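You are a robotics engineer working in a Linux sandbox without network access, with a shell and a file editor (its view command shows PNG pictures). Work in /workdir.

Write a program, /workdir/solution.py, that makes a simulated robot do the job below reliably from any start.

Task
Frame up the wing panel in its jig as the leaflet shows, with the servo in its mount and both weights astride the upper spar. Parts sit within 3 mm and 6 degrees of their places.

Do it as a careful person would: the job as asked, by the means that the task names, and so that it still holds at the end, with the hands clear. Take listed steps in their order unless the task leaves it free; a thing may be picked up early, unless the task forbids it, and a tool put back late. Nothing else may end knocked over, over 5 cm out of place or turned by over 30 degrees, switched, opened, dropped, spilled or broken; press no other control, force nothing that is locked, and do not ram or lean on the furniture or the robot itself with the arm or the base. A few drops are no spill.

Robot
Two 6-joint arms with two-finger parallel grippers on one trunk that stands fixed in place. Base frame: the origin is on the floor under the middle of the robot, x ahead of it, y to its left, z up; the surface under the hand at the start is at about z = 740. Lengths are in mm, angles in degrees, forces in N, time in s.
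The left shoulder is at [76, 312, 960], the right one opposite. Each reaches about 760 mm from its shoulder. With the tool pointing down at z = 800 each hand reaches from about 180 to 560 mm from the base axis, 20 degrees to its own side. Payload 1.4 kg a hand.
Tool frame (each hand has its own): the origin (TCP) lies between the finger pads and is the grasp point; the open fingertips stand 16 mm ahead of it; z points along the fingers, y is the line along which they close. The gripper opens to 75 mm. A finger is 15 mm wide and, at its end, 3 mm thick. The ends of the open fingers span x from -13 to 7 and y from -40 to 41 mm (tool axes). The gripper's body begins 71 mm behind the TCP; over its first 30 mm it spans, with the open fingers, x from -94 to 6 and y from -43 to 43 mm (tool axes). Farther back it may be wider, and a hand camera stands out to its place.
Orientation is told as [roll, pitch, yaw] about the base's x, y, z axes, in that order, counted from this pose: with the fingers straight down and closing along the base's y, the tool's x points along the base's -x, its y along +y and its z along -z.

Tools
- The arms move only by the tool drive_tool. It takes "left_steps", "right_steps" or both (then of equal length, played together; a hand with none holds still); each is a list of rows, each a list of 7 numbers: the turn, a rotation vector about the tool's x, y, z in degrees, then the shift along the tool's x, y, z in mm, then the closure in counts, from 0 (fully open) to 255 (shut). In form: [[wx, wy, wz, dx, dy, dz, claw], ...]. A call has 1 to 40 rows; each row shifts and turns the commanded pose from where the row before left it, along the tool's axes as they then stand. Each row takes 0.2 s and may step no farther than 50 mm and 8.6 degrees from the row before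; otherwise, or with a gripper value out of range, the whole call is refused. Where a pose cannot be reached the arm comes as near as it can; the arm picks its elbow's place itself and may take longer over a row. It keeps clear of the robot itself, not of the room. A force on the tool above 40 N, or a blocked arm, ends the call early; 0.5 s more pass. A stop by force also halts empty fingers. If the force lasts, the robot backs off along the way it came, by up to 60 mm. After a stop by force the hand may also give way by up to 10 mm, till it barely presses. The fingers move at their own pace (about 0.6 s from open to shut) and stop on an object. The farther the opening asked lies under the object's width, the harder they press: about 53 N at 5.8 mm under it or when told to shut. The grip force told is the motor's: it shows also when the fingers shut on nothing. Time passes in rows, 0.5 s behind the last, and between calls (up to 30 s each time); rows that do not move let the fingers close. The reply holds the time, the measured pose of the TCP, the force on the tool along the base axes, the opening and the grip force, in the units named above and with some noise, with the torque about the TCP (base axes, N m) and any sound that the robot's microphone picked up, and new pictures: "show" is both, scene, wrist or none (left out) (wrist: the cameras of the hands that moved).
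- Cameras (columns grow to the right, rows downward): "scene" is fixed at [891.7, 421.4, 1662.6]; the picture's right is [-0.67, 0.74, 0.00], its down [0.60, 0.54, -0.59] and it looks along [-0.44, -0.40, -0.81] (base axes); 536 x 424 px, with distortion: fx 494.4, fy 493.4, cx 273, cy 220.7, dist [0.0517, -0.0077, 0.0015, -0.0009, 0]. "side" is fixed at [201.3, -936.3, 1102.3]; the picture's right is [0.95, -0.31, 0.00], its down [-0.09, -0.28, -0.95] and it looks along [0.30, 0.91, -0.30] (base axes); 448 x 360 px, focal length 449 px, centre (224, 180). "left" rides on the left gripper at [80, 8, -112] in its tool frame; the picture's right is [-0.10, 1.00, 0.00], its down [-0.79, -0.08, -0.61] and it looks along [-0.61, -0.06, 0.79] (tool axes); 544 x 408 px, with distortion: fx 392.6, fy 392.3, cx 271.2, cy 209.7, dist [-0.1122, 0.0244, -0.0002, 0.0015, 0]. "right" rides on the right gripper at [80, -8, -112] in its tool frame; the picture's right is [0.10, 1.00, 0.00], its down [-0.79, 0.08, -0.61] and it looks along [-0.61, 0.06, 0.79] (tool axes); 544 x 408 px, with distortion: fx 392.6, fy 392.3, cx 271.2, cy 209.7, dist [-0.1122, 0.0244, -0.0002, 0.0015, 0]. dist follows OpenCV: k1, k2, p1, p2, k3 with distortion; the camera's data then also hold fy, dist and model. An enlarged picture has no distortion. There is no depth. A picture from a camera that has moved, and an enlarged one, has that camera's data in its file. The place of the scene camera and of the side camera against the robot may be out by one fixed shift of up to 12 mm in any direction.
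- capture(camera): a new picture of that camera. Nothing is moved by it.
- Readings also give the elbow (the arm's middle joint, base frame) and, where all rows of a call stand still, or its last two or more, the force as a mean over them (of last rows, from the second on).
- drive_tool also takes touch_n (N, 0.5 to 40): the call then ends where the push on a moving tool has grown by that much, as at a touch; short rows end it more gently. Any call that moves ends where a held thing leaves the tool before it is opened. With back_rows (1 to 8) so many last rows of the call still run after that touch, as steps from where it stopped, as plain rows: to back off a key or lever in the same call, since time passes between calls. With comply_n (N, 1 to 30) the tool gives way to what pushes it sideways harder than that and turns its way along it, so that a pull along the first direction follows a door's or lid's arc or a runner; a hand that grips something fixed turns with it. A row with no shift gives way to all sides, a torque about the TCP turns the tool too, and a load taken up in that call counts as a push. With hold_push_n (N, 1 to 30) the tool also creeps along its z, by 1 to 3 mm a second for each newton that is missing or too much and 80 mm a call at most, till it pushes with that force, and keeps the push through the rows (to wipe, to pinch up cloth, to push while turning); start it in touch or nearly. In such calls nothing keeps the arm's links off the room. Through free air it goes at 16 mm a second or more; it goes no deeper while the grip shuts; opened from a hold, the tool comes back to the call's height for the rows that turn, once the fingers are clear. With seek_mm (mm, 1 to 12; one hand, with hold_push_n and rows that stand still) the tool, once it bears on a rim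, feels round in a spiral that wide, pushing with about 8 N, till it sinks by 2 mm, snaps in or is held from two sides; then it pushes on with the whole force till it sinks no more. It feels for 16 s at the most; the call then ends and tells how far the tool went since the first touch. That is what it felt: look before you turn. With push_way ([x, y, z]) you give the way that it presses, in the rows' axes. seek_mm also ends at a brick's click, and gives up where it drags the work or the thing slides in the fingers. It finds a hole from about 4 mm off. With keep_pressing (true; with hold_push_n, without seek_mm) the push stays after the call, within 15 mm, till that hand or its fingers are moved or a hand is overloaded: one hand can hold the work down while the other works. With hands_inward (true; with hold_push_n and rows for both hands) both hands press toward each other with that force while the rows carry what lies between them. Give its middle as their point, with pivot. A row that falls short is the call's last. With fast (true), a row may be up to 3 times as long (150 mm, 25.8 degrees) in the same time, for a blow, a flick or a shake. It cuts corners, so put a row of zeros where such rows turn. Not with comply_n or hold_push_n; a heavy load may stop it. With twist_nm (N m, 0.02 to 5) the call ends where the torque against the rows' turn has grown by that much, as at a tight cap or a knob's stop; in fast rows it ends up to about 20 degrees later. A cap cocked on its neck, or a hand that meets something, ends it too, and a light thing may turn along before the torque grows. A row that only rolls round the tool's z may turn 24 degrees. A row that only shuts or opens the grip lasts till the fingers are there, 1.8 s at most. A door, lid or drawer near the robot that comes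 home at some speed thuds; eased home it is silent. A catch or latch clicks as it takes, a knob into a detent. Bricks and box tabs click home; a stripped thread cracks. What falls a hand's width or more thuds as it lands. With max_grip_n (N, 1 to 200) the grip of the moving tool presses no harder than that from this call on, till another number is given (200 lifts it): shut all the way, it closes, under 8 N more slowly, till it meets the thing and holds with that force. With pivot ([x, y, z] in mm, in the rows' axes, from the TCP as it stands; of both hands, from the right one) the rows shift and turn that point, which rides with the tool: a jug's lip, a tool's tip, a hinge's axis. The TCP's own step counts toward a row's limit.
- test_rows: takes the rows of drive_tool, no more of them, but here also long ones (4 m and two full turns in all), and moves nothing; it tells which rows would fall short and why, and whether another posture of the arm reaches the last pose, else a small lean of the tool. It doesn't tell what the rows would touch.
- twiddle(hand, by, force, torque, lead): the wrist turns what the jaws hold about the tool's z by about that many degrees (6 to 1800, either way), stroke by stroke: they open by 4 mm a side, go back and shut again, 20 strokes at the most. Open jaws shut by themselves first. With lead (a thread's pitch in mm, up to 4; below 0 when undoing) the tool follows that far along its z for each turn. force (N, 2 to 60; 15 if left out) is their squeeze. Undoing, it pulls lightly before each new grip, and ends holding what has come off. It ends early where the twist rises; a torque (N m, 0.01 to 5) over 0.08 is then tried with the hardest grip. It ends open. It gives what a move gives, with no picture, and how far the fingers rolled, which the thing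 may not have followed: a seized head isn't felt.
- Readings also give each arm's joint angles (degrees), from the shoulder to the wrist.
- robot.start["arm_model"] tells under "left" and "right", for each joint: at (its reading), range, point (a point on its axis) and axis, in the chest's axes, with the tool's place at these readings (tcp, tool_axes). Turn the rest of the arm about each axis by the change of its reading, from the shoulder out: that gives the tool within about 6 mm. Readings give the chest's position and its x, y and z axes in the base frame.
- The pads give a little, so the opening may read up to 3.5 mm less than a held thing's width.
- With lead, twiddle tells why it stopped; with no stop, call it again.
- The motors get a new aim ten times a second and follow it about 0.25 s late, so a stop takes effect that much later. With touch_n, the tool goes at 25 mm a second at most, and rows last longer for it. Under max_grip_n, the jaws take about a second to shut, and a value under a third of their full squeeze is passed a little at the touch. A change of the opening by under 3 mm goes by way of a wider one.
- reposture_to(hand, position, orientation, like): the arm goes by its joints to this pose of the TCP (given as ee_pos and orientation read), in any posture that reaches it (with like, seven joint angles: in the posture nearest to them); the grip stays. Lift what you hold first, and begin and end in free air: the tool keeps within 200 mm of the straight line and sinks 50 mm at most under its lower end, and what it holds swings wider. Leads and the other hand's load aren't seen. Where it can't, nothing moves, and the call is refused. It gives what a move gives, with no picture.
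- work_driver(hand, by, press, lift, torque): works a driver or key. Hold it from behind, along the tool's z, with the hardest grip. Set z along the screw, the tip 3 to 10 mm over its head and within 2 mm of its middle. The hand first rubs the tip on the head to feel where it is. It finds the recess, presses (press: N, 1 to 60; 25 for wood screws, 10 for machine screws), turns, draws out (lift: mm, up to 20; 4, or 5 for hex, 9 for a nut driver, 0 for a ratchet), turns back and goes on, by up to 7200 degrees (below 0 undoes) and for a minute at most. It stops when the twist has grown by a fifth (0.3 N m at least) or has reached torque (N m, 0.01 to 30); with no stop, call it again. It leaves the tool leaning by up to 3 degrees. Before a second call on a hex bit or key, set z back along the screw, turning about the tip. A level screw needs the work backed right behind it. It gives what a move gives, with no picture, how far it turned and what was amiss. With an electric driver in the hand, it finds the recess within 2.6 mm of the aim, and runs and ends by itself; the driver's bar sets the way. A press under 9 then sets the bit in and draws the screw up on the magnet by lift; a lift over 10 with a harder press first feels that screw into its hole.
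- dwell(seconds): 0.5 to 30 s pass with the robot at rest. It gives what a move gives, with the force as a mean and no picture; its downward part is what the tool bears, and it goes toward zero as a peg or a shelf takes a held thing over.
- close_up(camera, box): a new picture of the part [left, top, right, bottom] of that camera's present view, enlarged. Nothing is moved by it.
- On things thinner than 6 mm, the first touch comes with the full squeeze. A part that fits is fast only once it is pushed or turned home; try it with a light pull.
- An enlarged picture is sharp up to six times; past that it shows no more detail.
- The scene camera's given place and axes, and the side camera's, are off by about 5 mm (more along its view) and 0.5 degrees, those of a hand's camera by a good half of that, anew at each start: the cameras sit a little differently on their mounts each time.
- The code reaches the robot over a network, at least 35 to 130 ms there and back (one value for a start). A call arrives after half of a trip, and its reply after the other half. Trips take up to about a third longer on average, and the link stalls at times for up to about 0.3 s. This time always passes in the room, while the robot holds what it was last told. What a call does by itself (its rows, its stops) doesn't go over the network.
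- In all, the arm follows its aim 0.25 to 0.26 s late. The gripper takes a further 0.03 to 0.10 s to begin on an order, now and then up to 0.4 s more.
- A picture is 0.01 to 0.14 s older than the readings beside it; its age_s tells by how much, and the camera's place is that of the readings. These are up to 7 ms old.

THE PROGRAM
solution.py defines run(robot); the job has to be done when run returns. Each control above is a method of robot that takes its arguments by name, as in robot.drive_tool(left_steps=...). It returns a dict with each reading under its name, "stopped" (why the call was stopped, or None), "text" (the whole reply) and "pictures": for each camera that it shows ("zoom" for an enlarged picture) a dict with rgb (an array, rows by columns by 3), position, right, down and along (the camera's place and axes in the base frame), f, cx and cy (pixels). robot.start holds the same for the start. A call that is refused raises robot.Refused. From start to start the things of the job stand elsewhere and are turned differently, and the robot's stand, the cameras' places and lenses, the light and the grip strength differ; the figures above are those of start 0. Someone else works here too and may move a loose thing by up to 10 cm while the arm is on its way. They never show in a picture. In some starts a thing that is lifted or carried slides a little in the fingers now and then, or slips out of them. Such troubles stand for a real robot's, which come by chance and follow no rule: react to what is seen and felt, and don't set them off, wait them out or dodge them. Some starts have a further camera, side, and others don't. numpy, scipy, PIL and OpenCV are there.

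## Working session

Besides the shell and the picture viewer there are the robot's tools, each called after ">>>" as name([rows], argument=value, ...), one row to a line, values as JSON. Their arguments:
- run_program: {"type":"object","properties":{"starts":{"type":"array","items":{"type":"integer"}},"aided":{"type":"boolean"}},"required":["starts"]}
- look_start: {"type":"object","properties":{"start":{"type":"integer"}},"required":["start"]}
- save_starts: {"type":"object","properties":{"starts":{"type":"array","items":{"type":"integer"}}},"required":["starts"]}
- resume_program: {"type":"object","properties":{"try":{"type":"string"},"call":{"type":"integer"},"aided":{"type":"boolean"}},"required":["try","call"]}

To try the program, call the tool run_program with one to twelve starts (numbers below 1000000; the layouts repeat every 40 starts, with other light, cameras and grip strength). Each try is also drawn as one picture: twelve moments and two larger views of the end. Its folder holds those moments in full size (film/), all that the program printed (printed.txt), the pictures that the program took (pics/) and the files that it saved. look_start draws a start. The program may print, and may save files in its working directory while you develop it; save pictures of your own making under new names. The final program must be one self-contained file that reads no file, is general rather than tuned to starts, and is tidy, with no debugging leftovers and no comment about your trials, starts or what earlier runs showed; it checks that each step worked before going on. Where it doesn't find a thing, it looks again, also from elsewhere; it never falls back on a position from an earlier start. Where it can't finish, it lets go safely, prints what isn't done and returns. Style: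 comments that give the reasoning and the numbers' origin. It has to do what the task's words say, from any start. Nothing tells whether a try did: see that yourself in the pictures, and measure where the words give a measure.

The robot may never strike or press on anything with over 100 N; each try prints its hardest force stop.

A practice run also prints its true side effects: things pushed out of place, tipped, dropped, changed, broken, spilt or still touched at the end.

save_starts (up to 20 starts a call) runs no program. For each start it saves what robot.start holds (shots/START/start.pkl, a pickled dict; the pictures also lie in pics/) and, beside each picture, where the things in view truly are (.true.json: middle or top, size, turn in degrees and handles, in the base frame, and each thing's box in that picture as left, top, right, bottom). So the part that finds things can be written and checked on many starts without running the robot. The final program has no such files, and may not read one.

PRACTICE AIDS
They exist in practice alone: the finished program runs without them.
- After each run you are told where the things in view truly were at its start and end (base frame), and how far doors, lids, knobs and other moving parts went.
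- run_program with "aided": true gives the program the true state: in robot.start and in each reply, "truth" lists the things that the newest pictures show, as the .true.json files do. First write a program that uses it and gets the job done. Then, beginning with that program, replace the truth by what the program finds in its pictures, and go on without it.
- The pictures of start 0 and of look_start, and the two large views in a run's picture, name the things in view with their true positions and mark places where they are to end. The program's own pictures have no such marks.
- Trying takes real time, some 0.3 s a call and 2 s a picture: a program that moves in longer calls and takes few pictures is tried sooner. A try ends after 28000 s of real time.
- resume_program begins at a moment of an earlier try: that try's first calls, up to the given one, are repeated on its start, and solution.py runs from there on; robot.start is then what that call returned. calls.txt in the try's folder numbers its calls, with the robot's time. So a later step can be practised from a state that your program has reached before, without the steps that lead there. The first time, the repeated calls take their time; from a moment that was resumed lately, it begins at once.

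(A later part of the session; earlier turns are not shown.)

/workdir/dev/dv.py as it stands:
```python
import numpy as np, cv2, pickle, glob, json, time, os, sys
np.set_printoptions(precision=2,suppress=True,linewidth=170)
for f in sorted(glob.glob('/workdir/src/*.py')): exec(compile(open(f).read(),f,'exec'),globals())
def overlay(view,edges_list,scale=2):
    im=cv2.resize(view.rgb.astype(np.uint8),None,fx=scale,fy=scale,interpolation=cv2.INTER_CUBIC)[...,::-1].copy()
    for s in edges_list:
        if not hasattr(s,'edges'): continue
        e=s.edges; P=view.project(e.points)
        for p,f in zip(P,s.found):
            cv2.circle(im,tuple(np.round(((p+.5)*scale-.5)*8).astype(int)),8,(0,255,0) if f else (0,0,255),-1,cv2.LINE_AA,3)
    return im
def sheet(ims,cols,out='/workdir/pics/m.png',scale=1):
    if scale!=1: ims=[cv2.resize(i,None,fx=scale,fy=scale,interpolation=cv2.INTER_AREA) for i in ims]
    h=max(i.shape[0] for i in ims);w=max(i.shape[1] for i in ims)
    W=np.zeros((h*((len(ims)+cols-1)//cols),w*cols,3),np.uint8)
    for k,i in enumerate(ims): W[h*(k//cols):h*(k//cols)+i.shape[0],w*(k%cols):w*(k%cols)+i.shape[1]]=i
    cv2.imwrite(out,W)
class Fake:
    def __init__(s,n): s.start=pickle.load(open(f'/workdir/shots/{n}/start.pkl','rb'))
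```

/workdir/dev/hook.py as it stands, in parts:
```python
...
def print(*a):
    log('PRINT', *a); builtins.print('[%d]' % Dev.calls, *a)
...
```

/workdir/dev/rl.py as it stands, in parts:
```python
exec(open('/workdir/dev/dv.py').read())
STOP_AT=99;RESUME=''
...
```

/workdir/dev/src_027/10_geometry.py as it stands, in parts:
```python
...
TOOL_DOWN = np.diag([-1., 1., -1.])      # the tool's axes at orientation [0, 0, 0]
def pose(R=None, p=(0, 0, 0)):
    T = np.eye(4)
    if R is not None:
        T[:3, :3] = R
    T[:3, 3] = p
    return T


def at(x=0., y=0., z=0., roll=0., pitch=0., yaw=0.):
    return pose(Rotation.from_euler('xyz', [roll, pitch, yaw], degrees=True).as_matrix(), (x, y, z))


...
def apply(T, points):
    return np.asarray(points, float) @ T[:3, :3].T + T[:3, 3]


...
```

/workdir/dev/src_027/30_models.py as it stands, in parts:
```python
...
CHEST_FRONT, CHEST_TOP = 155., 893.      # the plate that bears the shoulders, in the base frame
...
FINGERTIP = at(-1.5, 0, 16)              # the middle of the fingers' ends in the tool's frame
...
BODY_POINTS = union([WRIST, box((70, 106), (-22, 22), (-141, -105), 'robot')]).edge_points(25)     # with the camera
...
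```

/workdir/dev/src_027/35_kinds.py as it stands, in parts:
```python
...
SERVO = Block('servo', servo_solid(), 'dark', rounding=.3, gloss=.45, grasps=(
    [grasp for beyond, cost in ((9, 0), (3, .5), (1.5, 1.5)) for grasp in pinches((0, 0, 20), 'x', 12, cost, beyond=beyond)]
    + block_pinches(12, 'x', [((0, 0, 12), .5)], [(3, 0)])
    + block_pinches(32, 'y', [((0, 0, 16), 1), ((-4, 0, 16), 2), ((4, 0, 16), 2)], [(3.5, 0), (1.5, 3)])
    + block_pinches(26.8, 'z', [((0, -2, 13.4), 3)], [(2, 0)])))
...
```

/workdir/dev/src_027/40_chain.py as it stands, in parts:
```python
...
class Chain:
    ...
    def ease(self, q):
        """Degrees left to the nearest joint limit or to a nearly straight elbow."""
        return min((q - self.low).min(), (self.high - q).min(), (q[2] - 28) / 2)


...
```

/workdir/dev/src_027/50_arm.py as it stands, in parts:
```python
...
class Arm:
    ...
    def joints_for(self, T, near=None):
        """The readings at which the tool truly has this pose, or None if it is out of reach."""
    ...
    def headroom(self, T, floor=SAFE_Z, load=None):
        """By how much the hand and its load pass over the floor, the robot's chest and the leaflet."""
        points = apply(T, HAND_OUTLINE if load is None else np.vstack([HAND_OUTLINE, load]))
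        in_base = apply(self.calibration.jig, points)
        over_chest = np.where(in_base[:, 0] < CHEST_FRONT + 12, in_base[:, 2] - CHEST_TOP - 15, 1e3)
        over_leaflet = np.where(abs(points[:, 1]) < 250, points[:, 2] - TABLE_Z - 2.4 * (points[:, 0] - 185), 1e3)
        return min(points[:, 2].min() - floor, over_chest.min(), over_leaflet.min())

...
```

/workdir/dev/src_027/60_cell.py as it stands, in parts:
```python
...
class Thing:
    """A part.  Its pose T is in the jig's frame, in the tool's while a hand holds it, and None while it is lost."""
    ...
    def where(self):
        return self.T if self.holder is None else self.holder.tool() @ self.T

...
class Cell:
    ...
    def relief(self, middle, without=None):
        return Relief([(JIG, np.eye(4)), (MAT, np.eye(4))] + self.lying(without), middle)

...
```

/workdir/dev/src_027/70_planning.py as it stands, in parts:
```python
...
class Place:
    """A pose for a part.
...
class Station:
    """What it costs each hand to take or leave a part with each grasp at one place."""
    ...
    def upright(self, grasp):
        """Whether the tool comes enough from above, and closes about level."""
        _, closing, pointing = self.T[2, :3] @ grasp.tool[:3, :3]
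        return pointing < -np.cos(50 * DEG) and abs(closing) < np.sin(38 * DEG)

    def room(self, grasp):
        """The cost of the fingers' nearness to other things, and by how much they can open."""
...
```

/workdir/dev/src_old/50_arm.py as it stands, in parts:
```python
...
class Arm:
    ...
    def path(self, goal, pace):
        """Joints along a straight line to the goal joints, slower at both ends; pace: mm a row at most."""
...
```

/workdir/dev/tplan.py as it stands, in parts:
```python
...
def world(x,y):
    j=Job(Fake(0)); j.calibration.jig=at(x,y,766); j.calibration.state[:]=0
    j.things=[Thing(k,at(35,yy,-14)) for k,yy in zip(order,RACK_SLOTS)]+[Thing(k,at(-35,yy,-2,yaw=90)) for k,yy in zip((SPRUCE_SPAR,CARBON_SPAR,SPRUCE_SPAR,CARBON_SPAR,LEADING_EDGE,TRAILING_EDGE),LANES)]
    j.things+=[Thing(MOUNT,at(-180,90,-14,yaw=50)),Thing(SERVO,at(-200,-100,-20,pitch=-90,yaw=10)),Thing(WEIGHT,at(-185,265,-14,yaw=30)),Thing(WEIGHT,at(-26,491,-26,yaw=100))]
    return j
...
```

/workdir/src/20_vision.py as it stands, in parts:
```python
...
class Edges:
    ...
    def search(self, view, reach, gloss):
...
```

View /workdir/pics/m.png

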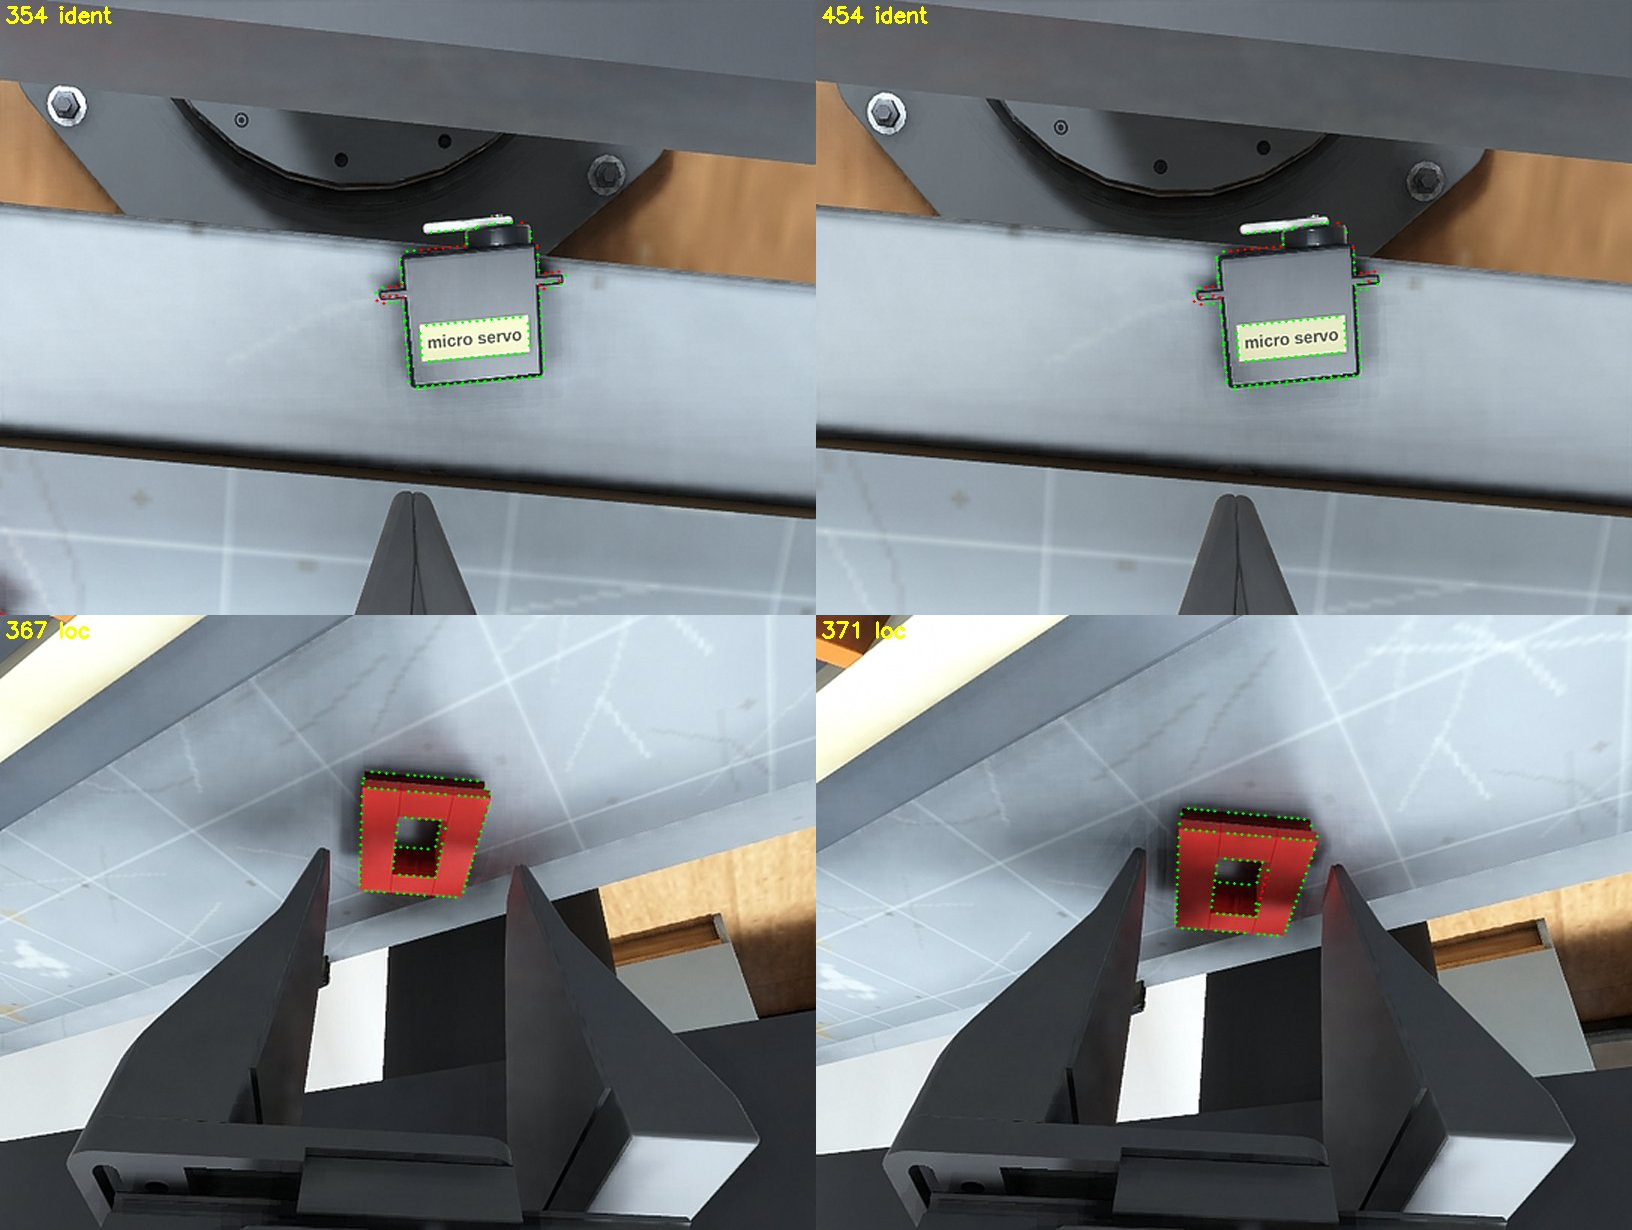

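```bash
cd /workdir; cat > dev/t1.py <<'EOF'
import sys; sys.path.insert(0,'/workdir/dev')
from tplan import *
j=world(417,-60); j.things=j.things[:15]; kind=SERVO; T=at(-219.4,94.1,-20,-76.4,89.8,114); th=Thing(kind,T); j.things.append(th)
s=Station(j.relief(T[:3,3],th),kind,Place(T,11,False))
print(j.left.chain.low,j.left.chain.high)
for g in kind.grasps:
    tool=T@g.tool; e=Rotation.from_matrix(tool[:3,:3]@TOOL_DOWN).as_euler('xyz',degrees=True)
    if s.upright(g) and abs(e[2])<30 and e[1]>22 and g.width==32 and abs((g.tool@FINGERTIP)[0,3])<3.6:
        print(g.width,e.round(),(g.tool@FINGERTIP)[:3,3],'c%.1f head %.0f'%(g.cost,j.left.headroom(tool,-np.inf)),['%.0f'%a.ease(tool) for a in j.arms],s.room(g),['%.1f'%s.ease(a,g) for a in j.arms], j.left.joints_for(tool))
EOF
python3 dev/t1.py; ls runs/*/probe.pkl
```

```text
[-148.  -88.    2.  -88.    2. -118.] [173. 118. 175.  88. 178. 118.]
32 [ 0. 30. 11.] [ 3.03 -0.   17.75] c2.3 head -15 ['40', '24'] (inf, 0.0) ['inf', 'inf'] [ 45.03  46.   107.91  44.41  65.76  51.52]
32 [ 0. 40. 11.] [ 2.68 -0.   18.25] c2.3 head 593 ['35', '11'] (inf, 0.0) ['0.5', 'inf'] [ 42.24  53.92 100.14  53.08  59.35  45.14]
32 [ 0. 25. 10.] [ 3.17 -0.   17.48] c3.3 head -25 ['42', '27'] (7.0, 16) ['inf', 'inf'] [ 46.7   42.38 111.41  40.6   69.28  54.51]
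32 [ 0. 35. 11.] [ 2.87 -0.   18.01] c3.3 head -4 ['38', '18'] (inf, 0.0) ['inf', 'inf'] [ 43.54  49.85 104.15  48.57  62.45  48.4 ]
32 [ 0. 45. 11.] [ 2.47 -0.   18.47] c3.3 head 540 ['30', '4'] (inf, 0.0) ['0.6', 'inf'] [41.12 58.2  95.87 57.97 56.46 41.71]
32 [ 0. 30. 11.] [-0.97 -0.   17.75] c3.3 head -11 ['40', '23'] (0.0, 16) ['inf', 'inf'] [ 45.03  45.33 107.93  45.05  65.76  51.52]
32 [ 0. 40. 11.] [-1.32 -0.   18.25] c3.3 head 597 ['34', '11'] (inf, 0.0) ['0.5', 'inf'] [ 42.24  53.25 100.26  53.62  59.35  45.15]
32 [ 0. 25. 10.] [-0.83 -0.   17.48] c4.3 head -21 ['42', '27'] (0.0, 16) ['inf', 'inf'] [ 46.7   41.72 111.39  41.28  69.28  54.51]
32 [ 0. 35. 11.] [-1.13 -0.   18.01] c4.3 head -0 ['38', '17'] (inf, 0.0) ['inf', 'inf'] [ 43.54  49.18 104.22  49.16  62.45  48.41]
32 [ 0. 45. 11.] [-1.53 -0.   18.47] c4.3 head 544 ['30', '4'] (inf, 0.0) ['0.6', 'inf'] [41.12 57.53 96.05 58.46 56.46 41.71]
32 [ 0. 30. 11.] [ 1.3  -0.   16.75] c5.3 head -14 ['40', '23'] (1.5, 16) ['inf', 'inf'] [ 44.89  45.8  107.72  44.84  65.8   51.38]
32 [ 0. 40. 11.] [ 1.15 -0.   16.96] c5.3 head 592 ['34', '11'] (inf, 0.0) ['0.5', 'inf'] [42.08 53.79 99.9  53.53 59.42 44.98]
32 [ 0. 25. 10.] [ 1.36 -0.   16.63] c6.3 head -23 ['42', '27'] (1.5, 16) ['inf', 'inf'] [ 46.58  42.16 111.25  41.03  69.31  54.38]
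32 [ 0. 35. 11.] [ 1.23 -0.   16.86] c6.3 head -2 ['38', '17'] (inf, 0.0) ['inf', 'inf'] [ 43.39  49.69 103.94  49.01  62.51  48.25]
32 [ 0. 45. 11.] [ 1.06 -0.   17.06] c6.3 head 538 ['30', '4'] (inf, 0.0) ['0.6', 'inf'] [40.94 58.11 95.6  58.42 56.56 41.54]
32 [ 0. 30. 11.] [-2.7  -0.   16.75] c6.3 head -10 ['40', '23'] (0.0, 16) ['inf', 'inf'] [ 44.89  45.14 107.74  45.48  65.8   51.38]
32 [ 0. 40. 11.] [-2.85 -0.   16.96] c6.3 head 596 ['34', '10'] (inf, 0.0) ['0.5', 'inf'] [ 42.08  53.13 100.02  54.07  59.42  44.98]
32 [ 0. 25. 10.] [-2.64 -0.   16.63] c7.3 head -19 ['42', '27'] (0.0, 16) ['inf', 'inf'] [ 46.58  41.49 111.23  41.71  69.31  54.38]
32 [ 0. 35. 11.] [-2.77 -0.   16.86] c7.3 head 2 ['38', '17'] (inf, 0.0) ['0.4', '1.5'] [ 43.39  49.03 104.01  49.6   62.51  48.25]
32 [ 0. 45. 11.] [-2.94 -0.   17.06] c7.3 head 542 ['29', '3'] (inf, 0.0) ['0.6', 'inf'] [40.95 57.45 95.77 58.92 56.56 41.54]
runs/025_start10/probe.pkl
```

```bash
cd /workdir; cat > dev/t1.py <<'EOF'
exec(open('/workdir/dev/dv.py').read())
import re
out=pickle.load(open('runs/025_start10/probe.pkl','rb'))
print(out[0][1][:700])
for (y,z,roll,pitch,yaw),text in out:
    m=re.search(r"row (\d+): the arm would meet the robot's body; short by ([\d.]+)",text)
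    if not m: print((y,z,roll,pitch,yaw),'--',text[:80].replace('\n',' ')); continue
    k=int(m[1])-2; x=340-5*k+float(m[2])
    T=at(x,y,z,roll,pitch,yaw)@pose(TOOL_DOWN); P=apply(T,BODY_POINTS)
    dx,dz=P[:,0]-CHEST_FRONT,P[:,2]-CHEST_TOP
    d=np.where((dx>0)&(dz>0),np.hypot(dx,dz),np.maximum(dx,dz)); i=d.argmin()
    print((y,z,roll,pitch,yaw),'x %.0f d %.1f'%(x,d[i]),P[i,[0,2]].round(),BODY_POINTS[i].round())
EOF
python3 dev/t1.py | head -70
```

```text
left hand would fall short: row 20, 21, 22, 23, 24, 25, 26, 27, 28, 29, 30, 31, 32, 33, 34, 35, 36, 37, 38, 39, 40 (row 20: the arm would meet the other arm; short by 3.0 mm and 0.0 degrees; no clear posture reaches the last pose from here)
(0, 770, 0, 0, 0) -- left hand would fall short: row 20, 21, 22, 23, 24, 25, 26, 27, 28, 29, 30, 31, 
(0, 770, 0, 20, 0) -- left hand would fall short: row 1, 39, 40 (row 1: joint 4 at its end (1 is at th
(0, 770, 0, 40, 0) -- left hand would fall short: row 1, 2, 3, 4, 5, 6, 7, 8, 9, 10, 11, 12 (row 1: jo
(0, 770, 0, 0, -45) -- left hand would fall short: row 1, 2, 3, 4, 5, 6, 7, 8, 9, 10, 11, 12, 13, 14, 1
(0, 770, 0, 30, -45) -- left hand would fall short: row 1, 2, 3, 4, 5, 6, 7, 8, 9, 10, 11, 12, 13, 14, 1
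(0, 770, 0, 0, -90) -- left hand would fall short: row 1, 2, 3, 4, 5, 6, 7, 8, 9, 10, 11, 12, 13, 14, 1
(0, 770, 0, 30, -90) -- left hand would fall short: row 1, 2, 3, 4, 5, 6, 7, 8, 9, 10, 11, 12, 13, 14, 1
(0, 770, 0, -30, -90) x 227 d 0.0 [155. 882.] [ -50.  -72. -100.]
(0, 770, 20, 0, -90) -- left hand would fall short: row 1, 2, 3, 4, 5, 6, 7, 8, 9, 10, 11, 12, 13, 14, 1
(0, 770, -20, 0, -90) -- left hand would fall short: row 1, 2, 3, 4, 5, 6, 7, 8, 9, 10, 11, 12, 13, 14, 1
(0, 770, 0, 0, 60) x 220 d -7.1 [148. 875.] [ 106.   22. -105.]
(0, 770, 0, 30, 45) x 196 d 2.5 [158. 824.] [ 12.  72. -56.]
(0, 770, 0, 0, -120) -- left hand would fall short: row 1, 2, 3, 4, 5, 6, 7, 8, 9, 10, 11, 12, 13, 14, 1
(0, 810, 0, 0, 0) -- left hand would fall short: row 1, 8, 9, 10, 11, 12, 13, 14, 15, 16, 17, 18, 19,
(0, 810, 0, 20, 0) -- left hand would fall short: row 1, 2, 10, 11, 12, 13, 14, 15, 16, 17, 18, 19, 20
(0, 810, 0, 40, 0) -- left hand would fall short: row 1, 2, 3, 4, 5, 6, 7, 8, 9, 10, 11, 12, 13, 14, 1
(0, 810, 0, 0, -45) -- left hand would fall short: row 1, 2, 3, 4, 5, 6, 7, 8, 9, 10, 11, 12, 13, 14, 1
(0, 810, 0, 30, -45) -- left hand would fall short: row 1, 2, 3, 4, 5, 6, 7, 8, 9, 10, 11, 12, 13, 14, 1
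(0, 810, 0, 0, -90) -- left hand would fall short: row 1, 2, 3, 4, 5, 6, 7, 8, 9, 10, 11, 12, 13, 14, 1
(0, 810, 0, 30, -90) -- left hand would fall short: row 1, 2, 3, 4, 5, 6, 7, 8, 9, 10, 11, 12, 13, 14, 1
(0, 810, 0, -30, -90) x 227 d 0.0 [155. 891.] [  12.  -72. -100.]
(0, 810, 20, 0, -90) -- left hand would fall short: row 1, 2, 3, 4, 5, 6, 7, 8, 9, 10, 11, 12, 13, 14, 1
(0, 810, -20, 0, -90) -- left hand would fall short: row 1, 2, 3, 4, 5, 6, 7, 8, 9, 10, 11, 12, 13, 14, 1
(0, 810, 0, 0, 60) x 218 d -5.4 [150. 866.] [ 12.  72. -56.]
(0, 810, 0, 30, 45) x 203 d 9.5 [165. 864.] [ 12.  72. -56.]
(0, 810, 0, 0, -120) -- left hand would fall short: row 1, 2, 3, 4, 5, 6, 7, 8, 9, 10, 11, 12, 13, 14, 1
(0, 850, 0, 0, 0) -- left hand would fall short: row 1, 2, 3, 4, 5, 6, 7, 8, 9, 10, 11, 12, 13, 14, 1
(0, 850, 0, 20, 0) -- left hand would fall short: row 1, 2, 18, 19, 20, 21, 22, 23, 24, 25, 26, 27, 28
(0, 850, 0, 40, 0) -- left hand would fall short: row 1, 2, 3, 4, 5, 6, 7, 8, 9, 10, 11, 12, 13, 14, 1
(0, 850, 0, 0, -45) -- left hand would fall short: row 1, 2, 3, 4, 5, 6, 7, 8, 9, 10, 11, 12, 13, 14, 1
(0, 850, 0, 30, -45) -- left hand would fall short: row 1, 2, 3, 4, 5, 6, 7, 8, 9, 10, 11, 12, 13, 14, 1
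(0, 850, 0, 0, -90) -- left hand would fall short: row 1, 2, 3, 4, 5, 6, 7, 8, 9, 10, 11, 12, 13, 14, 1
(0, 850, 0, 30, -90) -- left hand would fall short: row 1, 2, 3, 4, 5, 6, 7, 8, 9, 10, 11, 12, 13, 14, 1
(0, 850, 0, -30, -90) x 210 d -0.5 [138. 892.] [ 12. -72. -56.]
(0, 850, 20, 0, -90) -- left hand would fall short: row 1, 2, 3, 4, 5, 6, 7, 8, 9, 10, 11, 12, 13, 14, 1
(0, 850, -20, 0, -90) -- left hand would fall short: row 1, 2, 3, 4, 5, 6, 7, 8, 9, 10, 11, 12, 13, 14, 1
(0, 850, 0, 0, 60) x 205 d 13.0 [137. 906.] [ 12.  72. -56.]
(0, 850, 0, 30, 45) x 203 d 14.9 [165. 904.] [ 12.  72. -56.]
(0, 850, 0, 0, -120) -- left hand would fall short: row 1, 2, 3, 4, 5, 6, 7, 8, 9, 10, 11, 12, 13, 14, 1
(190, 770, 0, 0, 0) x 179 d -18.0 [ 73. 875.] [ 106.  -22. -105.]
(190, 770, 0, 20, 0) x 163 d -0.4 [133. 893.] [  70.  -22. -105.]
(190, 770, 0, 40, 0) -- left hand would fall short: row 1, 2 (row 1: joint 4 at its end (1 is at the sho
(190, 770, 0, 0, -45) x 211 d -18.0 [120. 875.] [ 106.  -22. -105.]
(190, 770, 0, 30, -45) x 195 d 1.5 [157. 824.] [ 12. -72. -56.]
(190, 770, 0, 0, -90) x 228 d 1.0 [156. 870.] [ -50.  -72. -100.]
(190, 770, 0, 30, -90) x 227 d 0.0 [155. 832.] [ -50.  -72. -100.]
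(190, 770, 0, -30, -90) x 227 d 0.0 [155. 882.] [ -50.  -72. -100.]
(190, 770, 20, 0, -90) x 248 d -8.9 [146. 839.] [ -50.  -72. -100.]
(190, 770, -20, 0, -90) x 206 d 2.5 [157. 847.] [ 12. -72. -56.]
(190, 770, 0, 0, 60) x 220 d -7.1 [148. 875.] [ 106.   22. -105.]
(190, 770, 0, 30, 45) x 195 d 1.5 [157. 824.] [ 12.  72. -56.]
(190, 770, 0, 0, -120) x 265 d 22.6 [178. 870.] [ -50.  -72. -100.]
(190, 810, 0, 0, 0) x 171 d 4.0 [159. 866.] [ 12. -72. -56.]
(190, 810, 0, 20, 0) x 176 d 28.9 [184. 867.] [ 12. -72. -56.]
(190, 810, 0, 40, 0) -- left hand would fall short: row 1, 2, 35, 36, 37, 38, 39, 40 (row 1: joint 4 at 
(190, 810, 0, 0, -45) x 209 d -5.4 [150. 866.] [ 12. -72. -56.]
(190, 810, 0, 30, -45) -- left hand would fall short: row 1, 31, 32, 33, 34, 35, 36, 37, 38, 39, 40 (row 1
(190, 810, 0, 0, -90) x 224 d -3.0 [152. 866.] [ 12. -72. -56.]
(190, 810, 0, 30, -90) x 227 d 0.0 [155. 872.] [ -50.  -72. -100.]
(190, 810, 0, -30, -90) x 227 d 0.0 [155. 891.] [  12.  -72. -100.]
(190, 810, 20, 0, -90) x 248 d -8.9 [146. 879.] [ -50.  -72. -100.]
(190, 810, -20, 0, -90) x 208 d 4.5 [159. 887.] [ 12. -72. -56.]
(190, 810, 0, 0, 60) x 218 d -5.4 [150. 866.] [ 12.  72. -56.]
(190, 810, 0, 30, 45) x 203 d 9.5 [165. 864.] [ 12.  72. -56.]
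(190, 810, 0, 0, -120) x 255 d 12.6 [168. 866.] [-50. -72. -56.]
(190, 850, 0, 0, 0) x 171 d 13.6 [159. 906.] [ 12. -72. -56.]
(190, 850, 0, 20, 0) -- left hand would fall short: row 1, 36, 37, 38, 39, 40 (row 1: joint 4 at its end
(190, 850, 0, 40, 0) -- left hand would fall short: row 1, 2, 3, 4, 5, 6, 7, 35, 36, 37, 38, 39, 40 (row
(190, 850, 0, 0, -45) x 198 d 13.0 [139. 906.] [ 12. -72. -56.]
```

```bash
cd /workdir; wc -l src/*; ls dev; ls runs | tail -20
```

```text
     9 src/00_head.py
    94 src/10_geometry.py
   431 src/20_vision.py
   113 src/30_models.py
   120 src/35_kinds.py
   139 src/40_chain.py
   215 src/50_arm.py
   328 src/60_cell.py
   308 src/65_finding.py
   194 src/70_planning.py
   151 src/80_handling.py
   174 src/90_job.py
  2276 total
alib.py
build.py
crop.py
dv.py
ev_across.py
exp_cal.py
exp_dither.py
exp_glide.py
exp_jit.py
exp_meas.py
exp_prof.py
exp_ramp.py
exp_survey.py
fake.py
fitarm.py
fitarm2.py
fitbench.py
fitfinger.py
fitjig.py
fitrib.py
fitservo.py
fitsmall.py
fitstrip.py
hook.py
hyst.py
lg.sh
mc.py
ov.py
plan.py
probe_chest.py
replay.py
ribrows.pkl
rl.py
show.py
sm.sh
src_020
src_022
src_024
src_025
src_026
src_027
src_old
stock.pkl
sub.py
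t1.py
tident.py
tplan.py
trib.py
tstock.py
tstrip.py
tsweep.py
v0.py
why.py
x1.py
xlib.py
026_start47
026_start48
026_start49
026_start50
026_start51
027_start80
027_start81
027_start82
027_start90
027_start91
027_start92
027_start93
027_start94
027_start95
027_start96
027_start97
027_start98
028_start90
fake0
fake1
```

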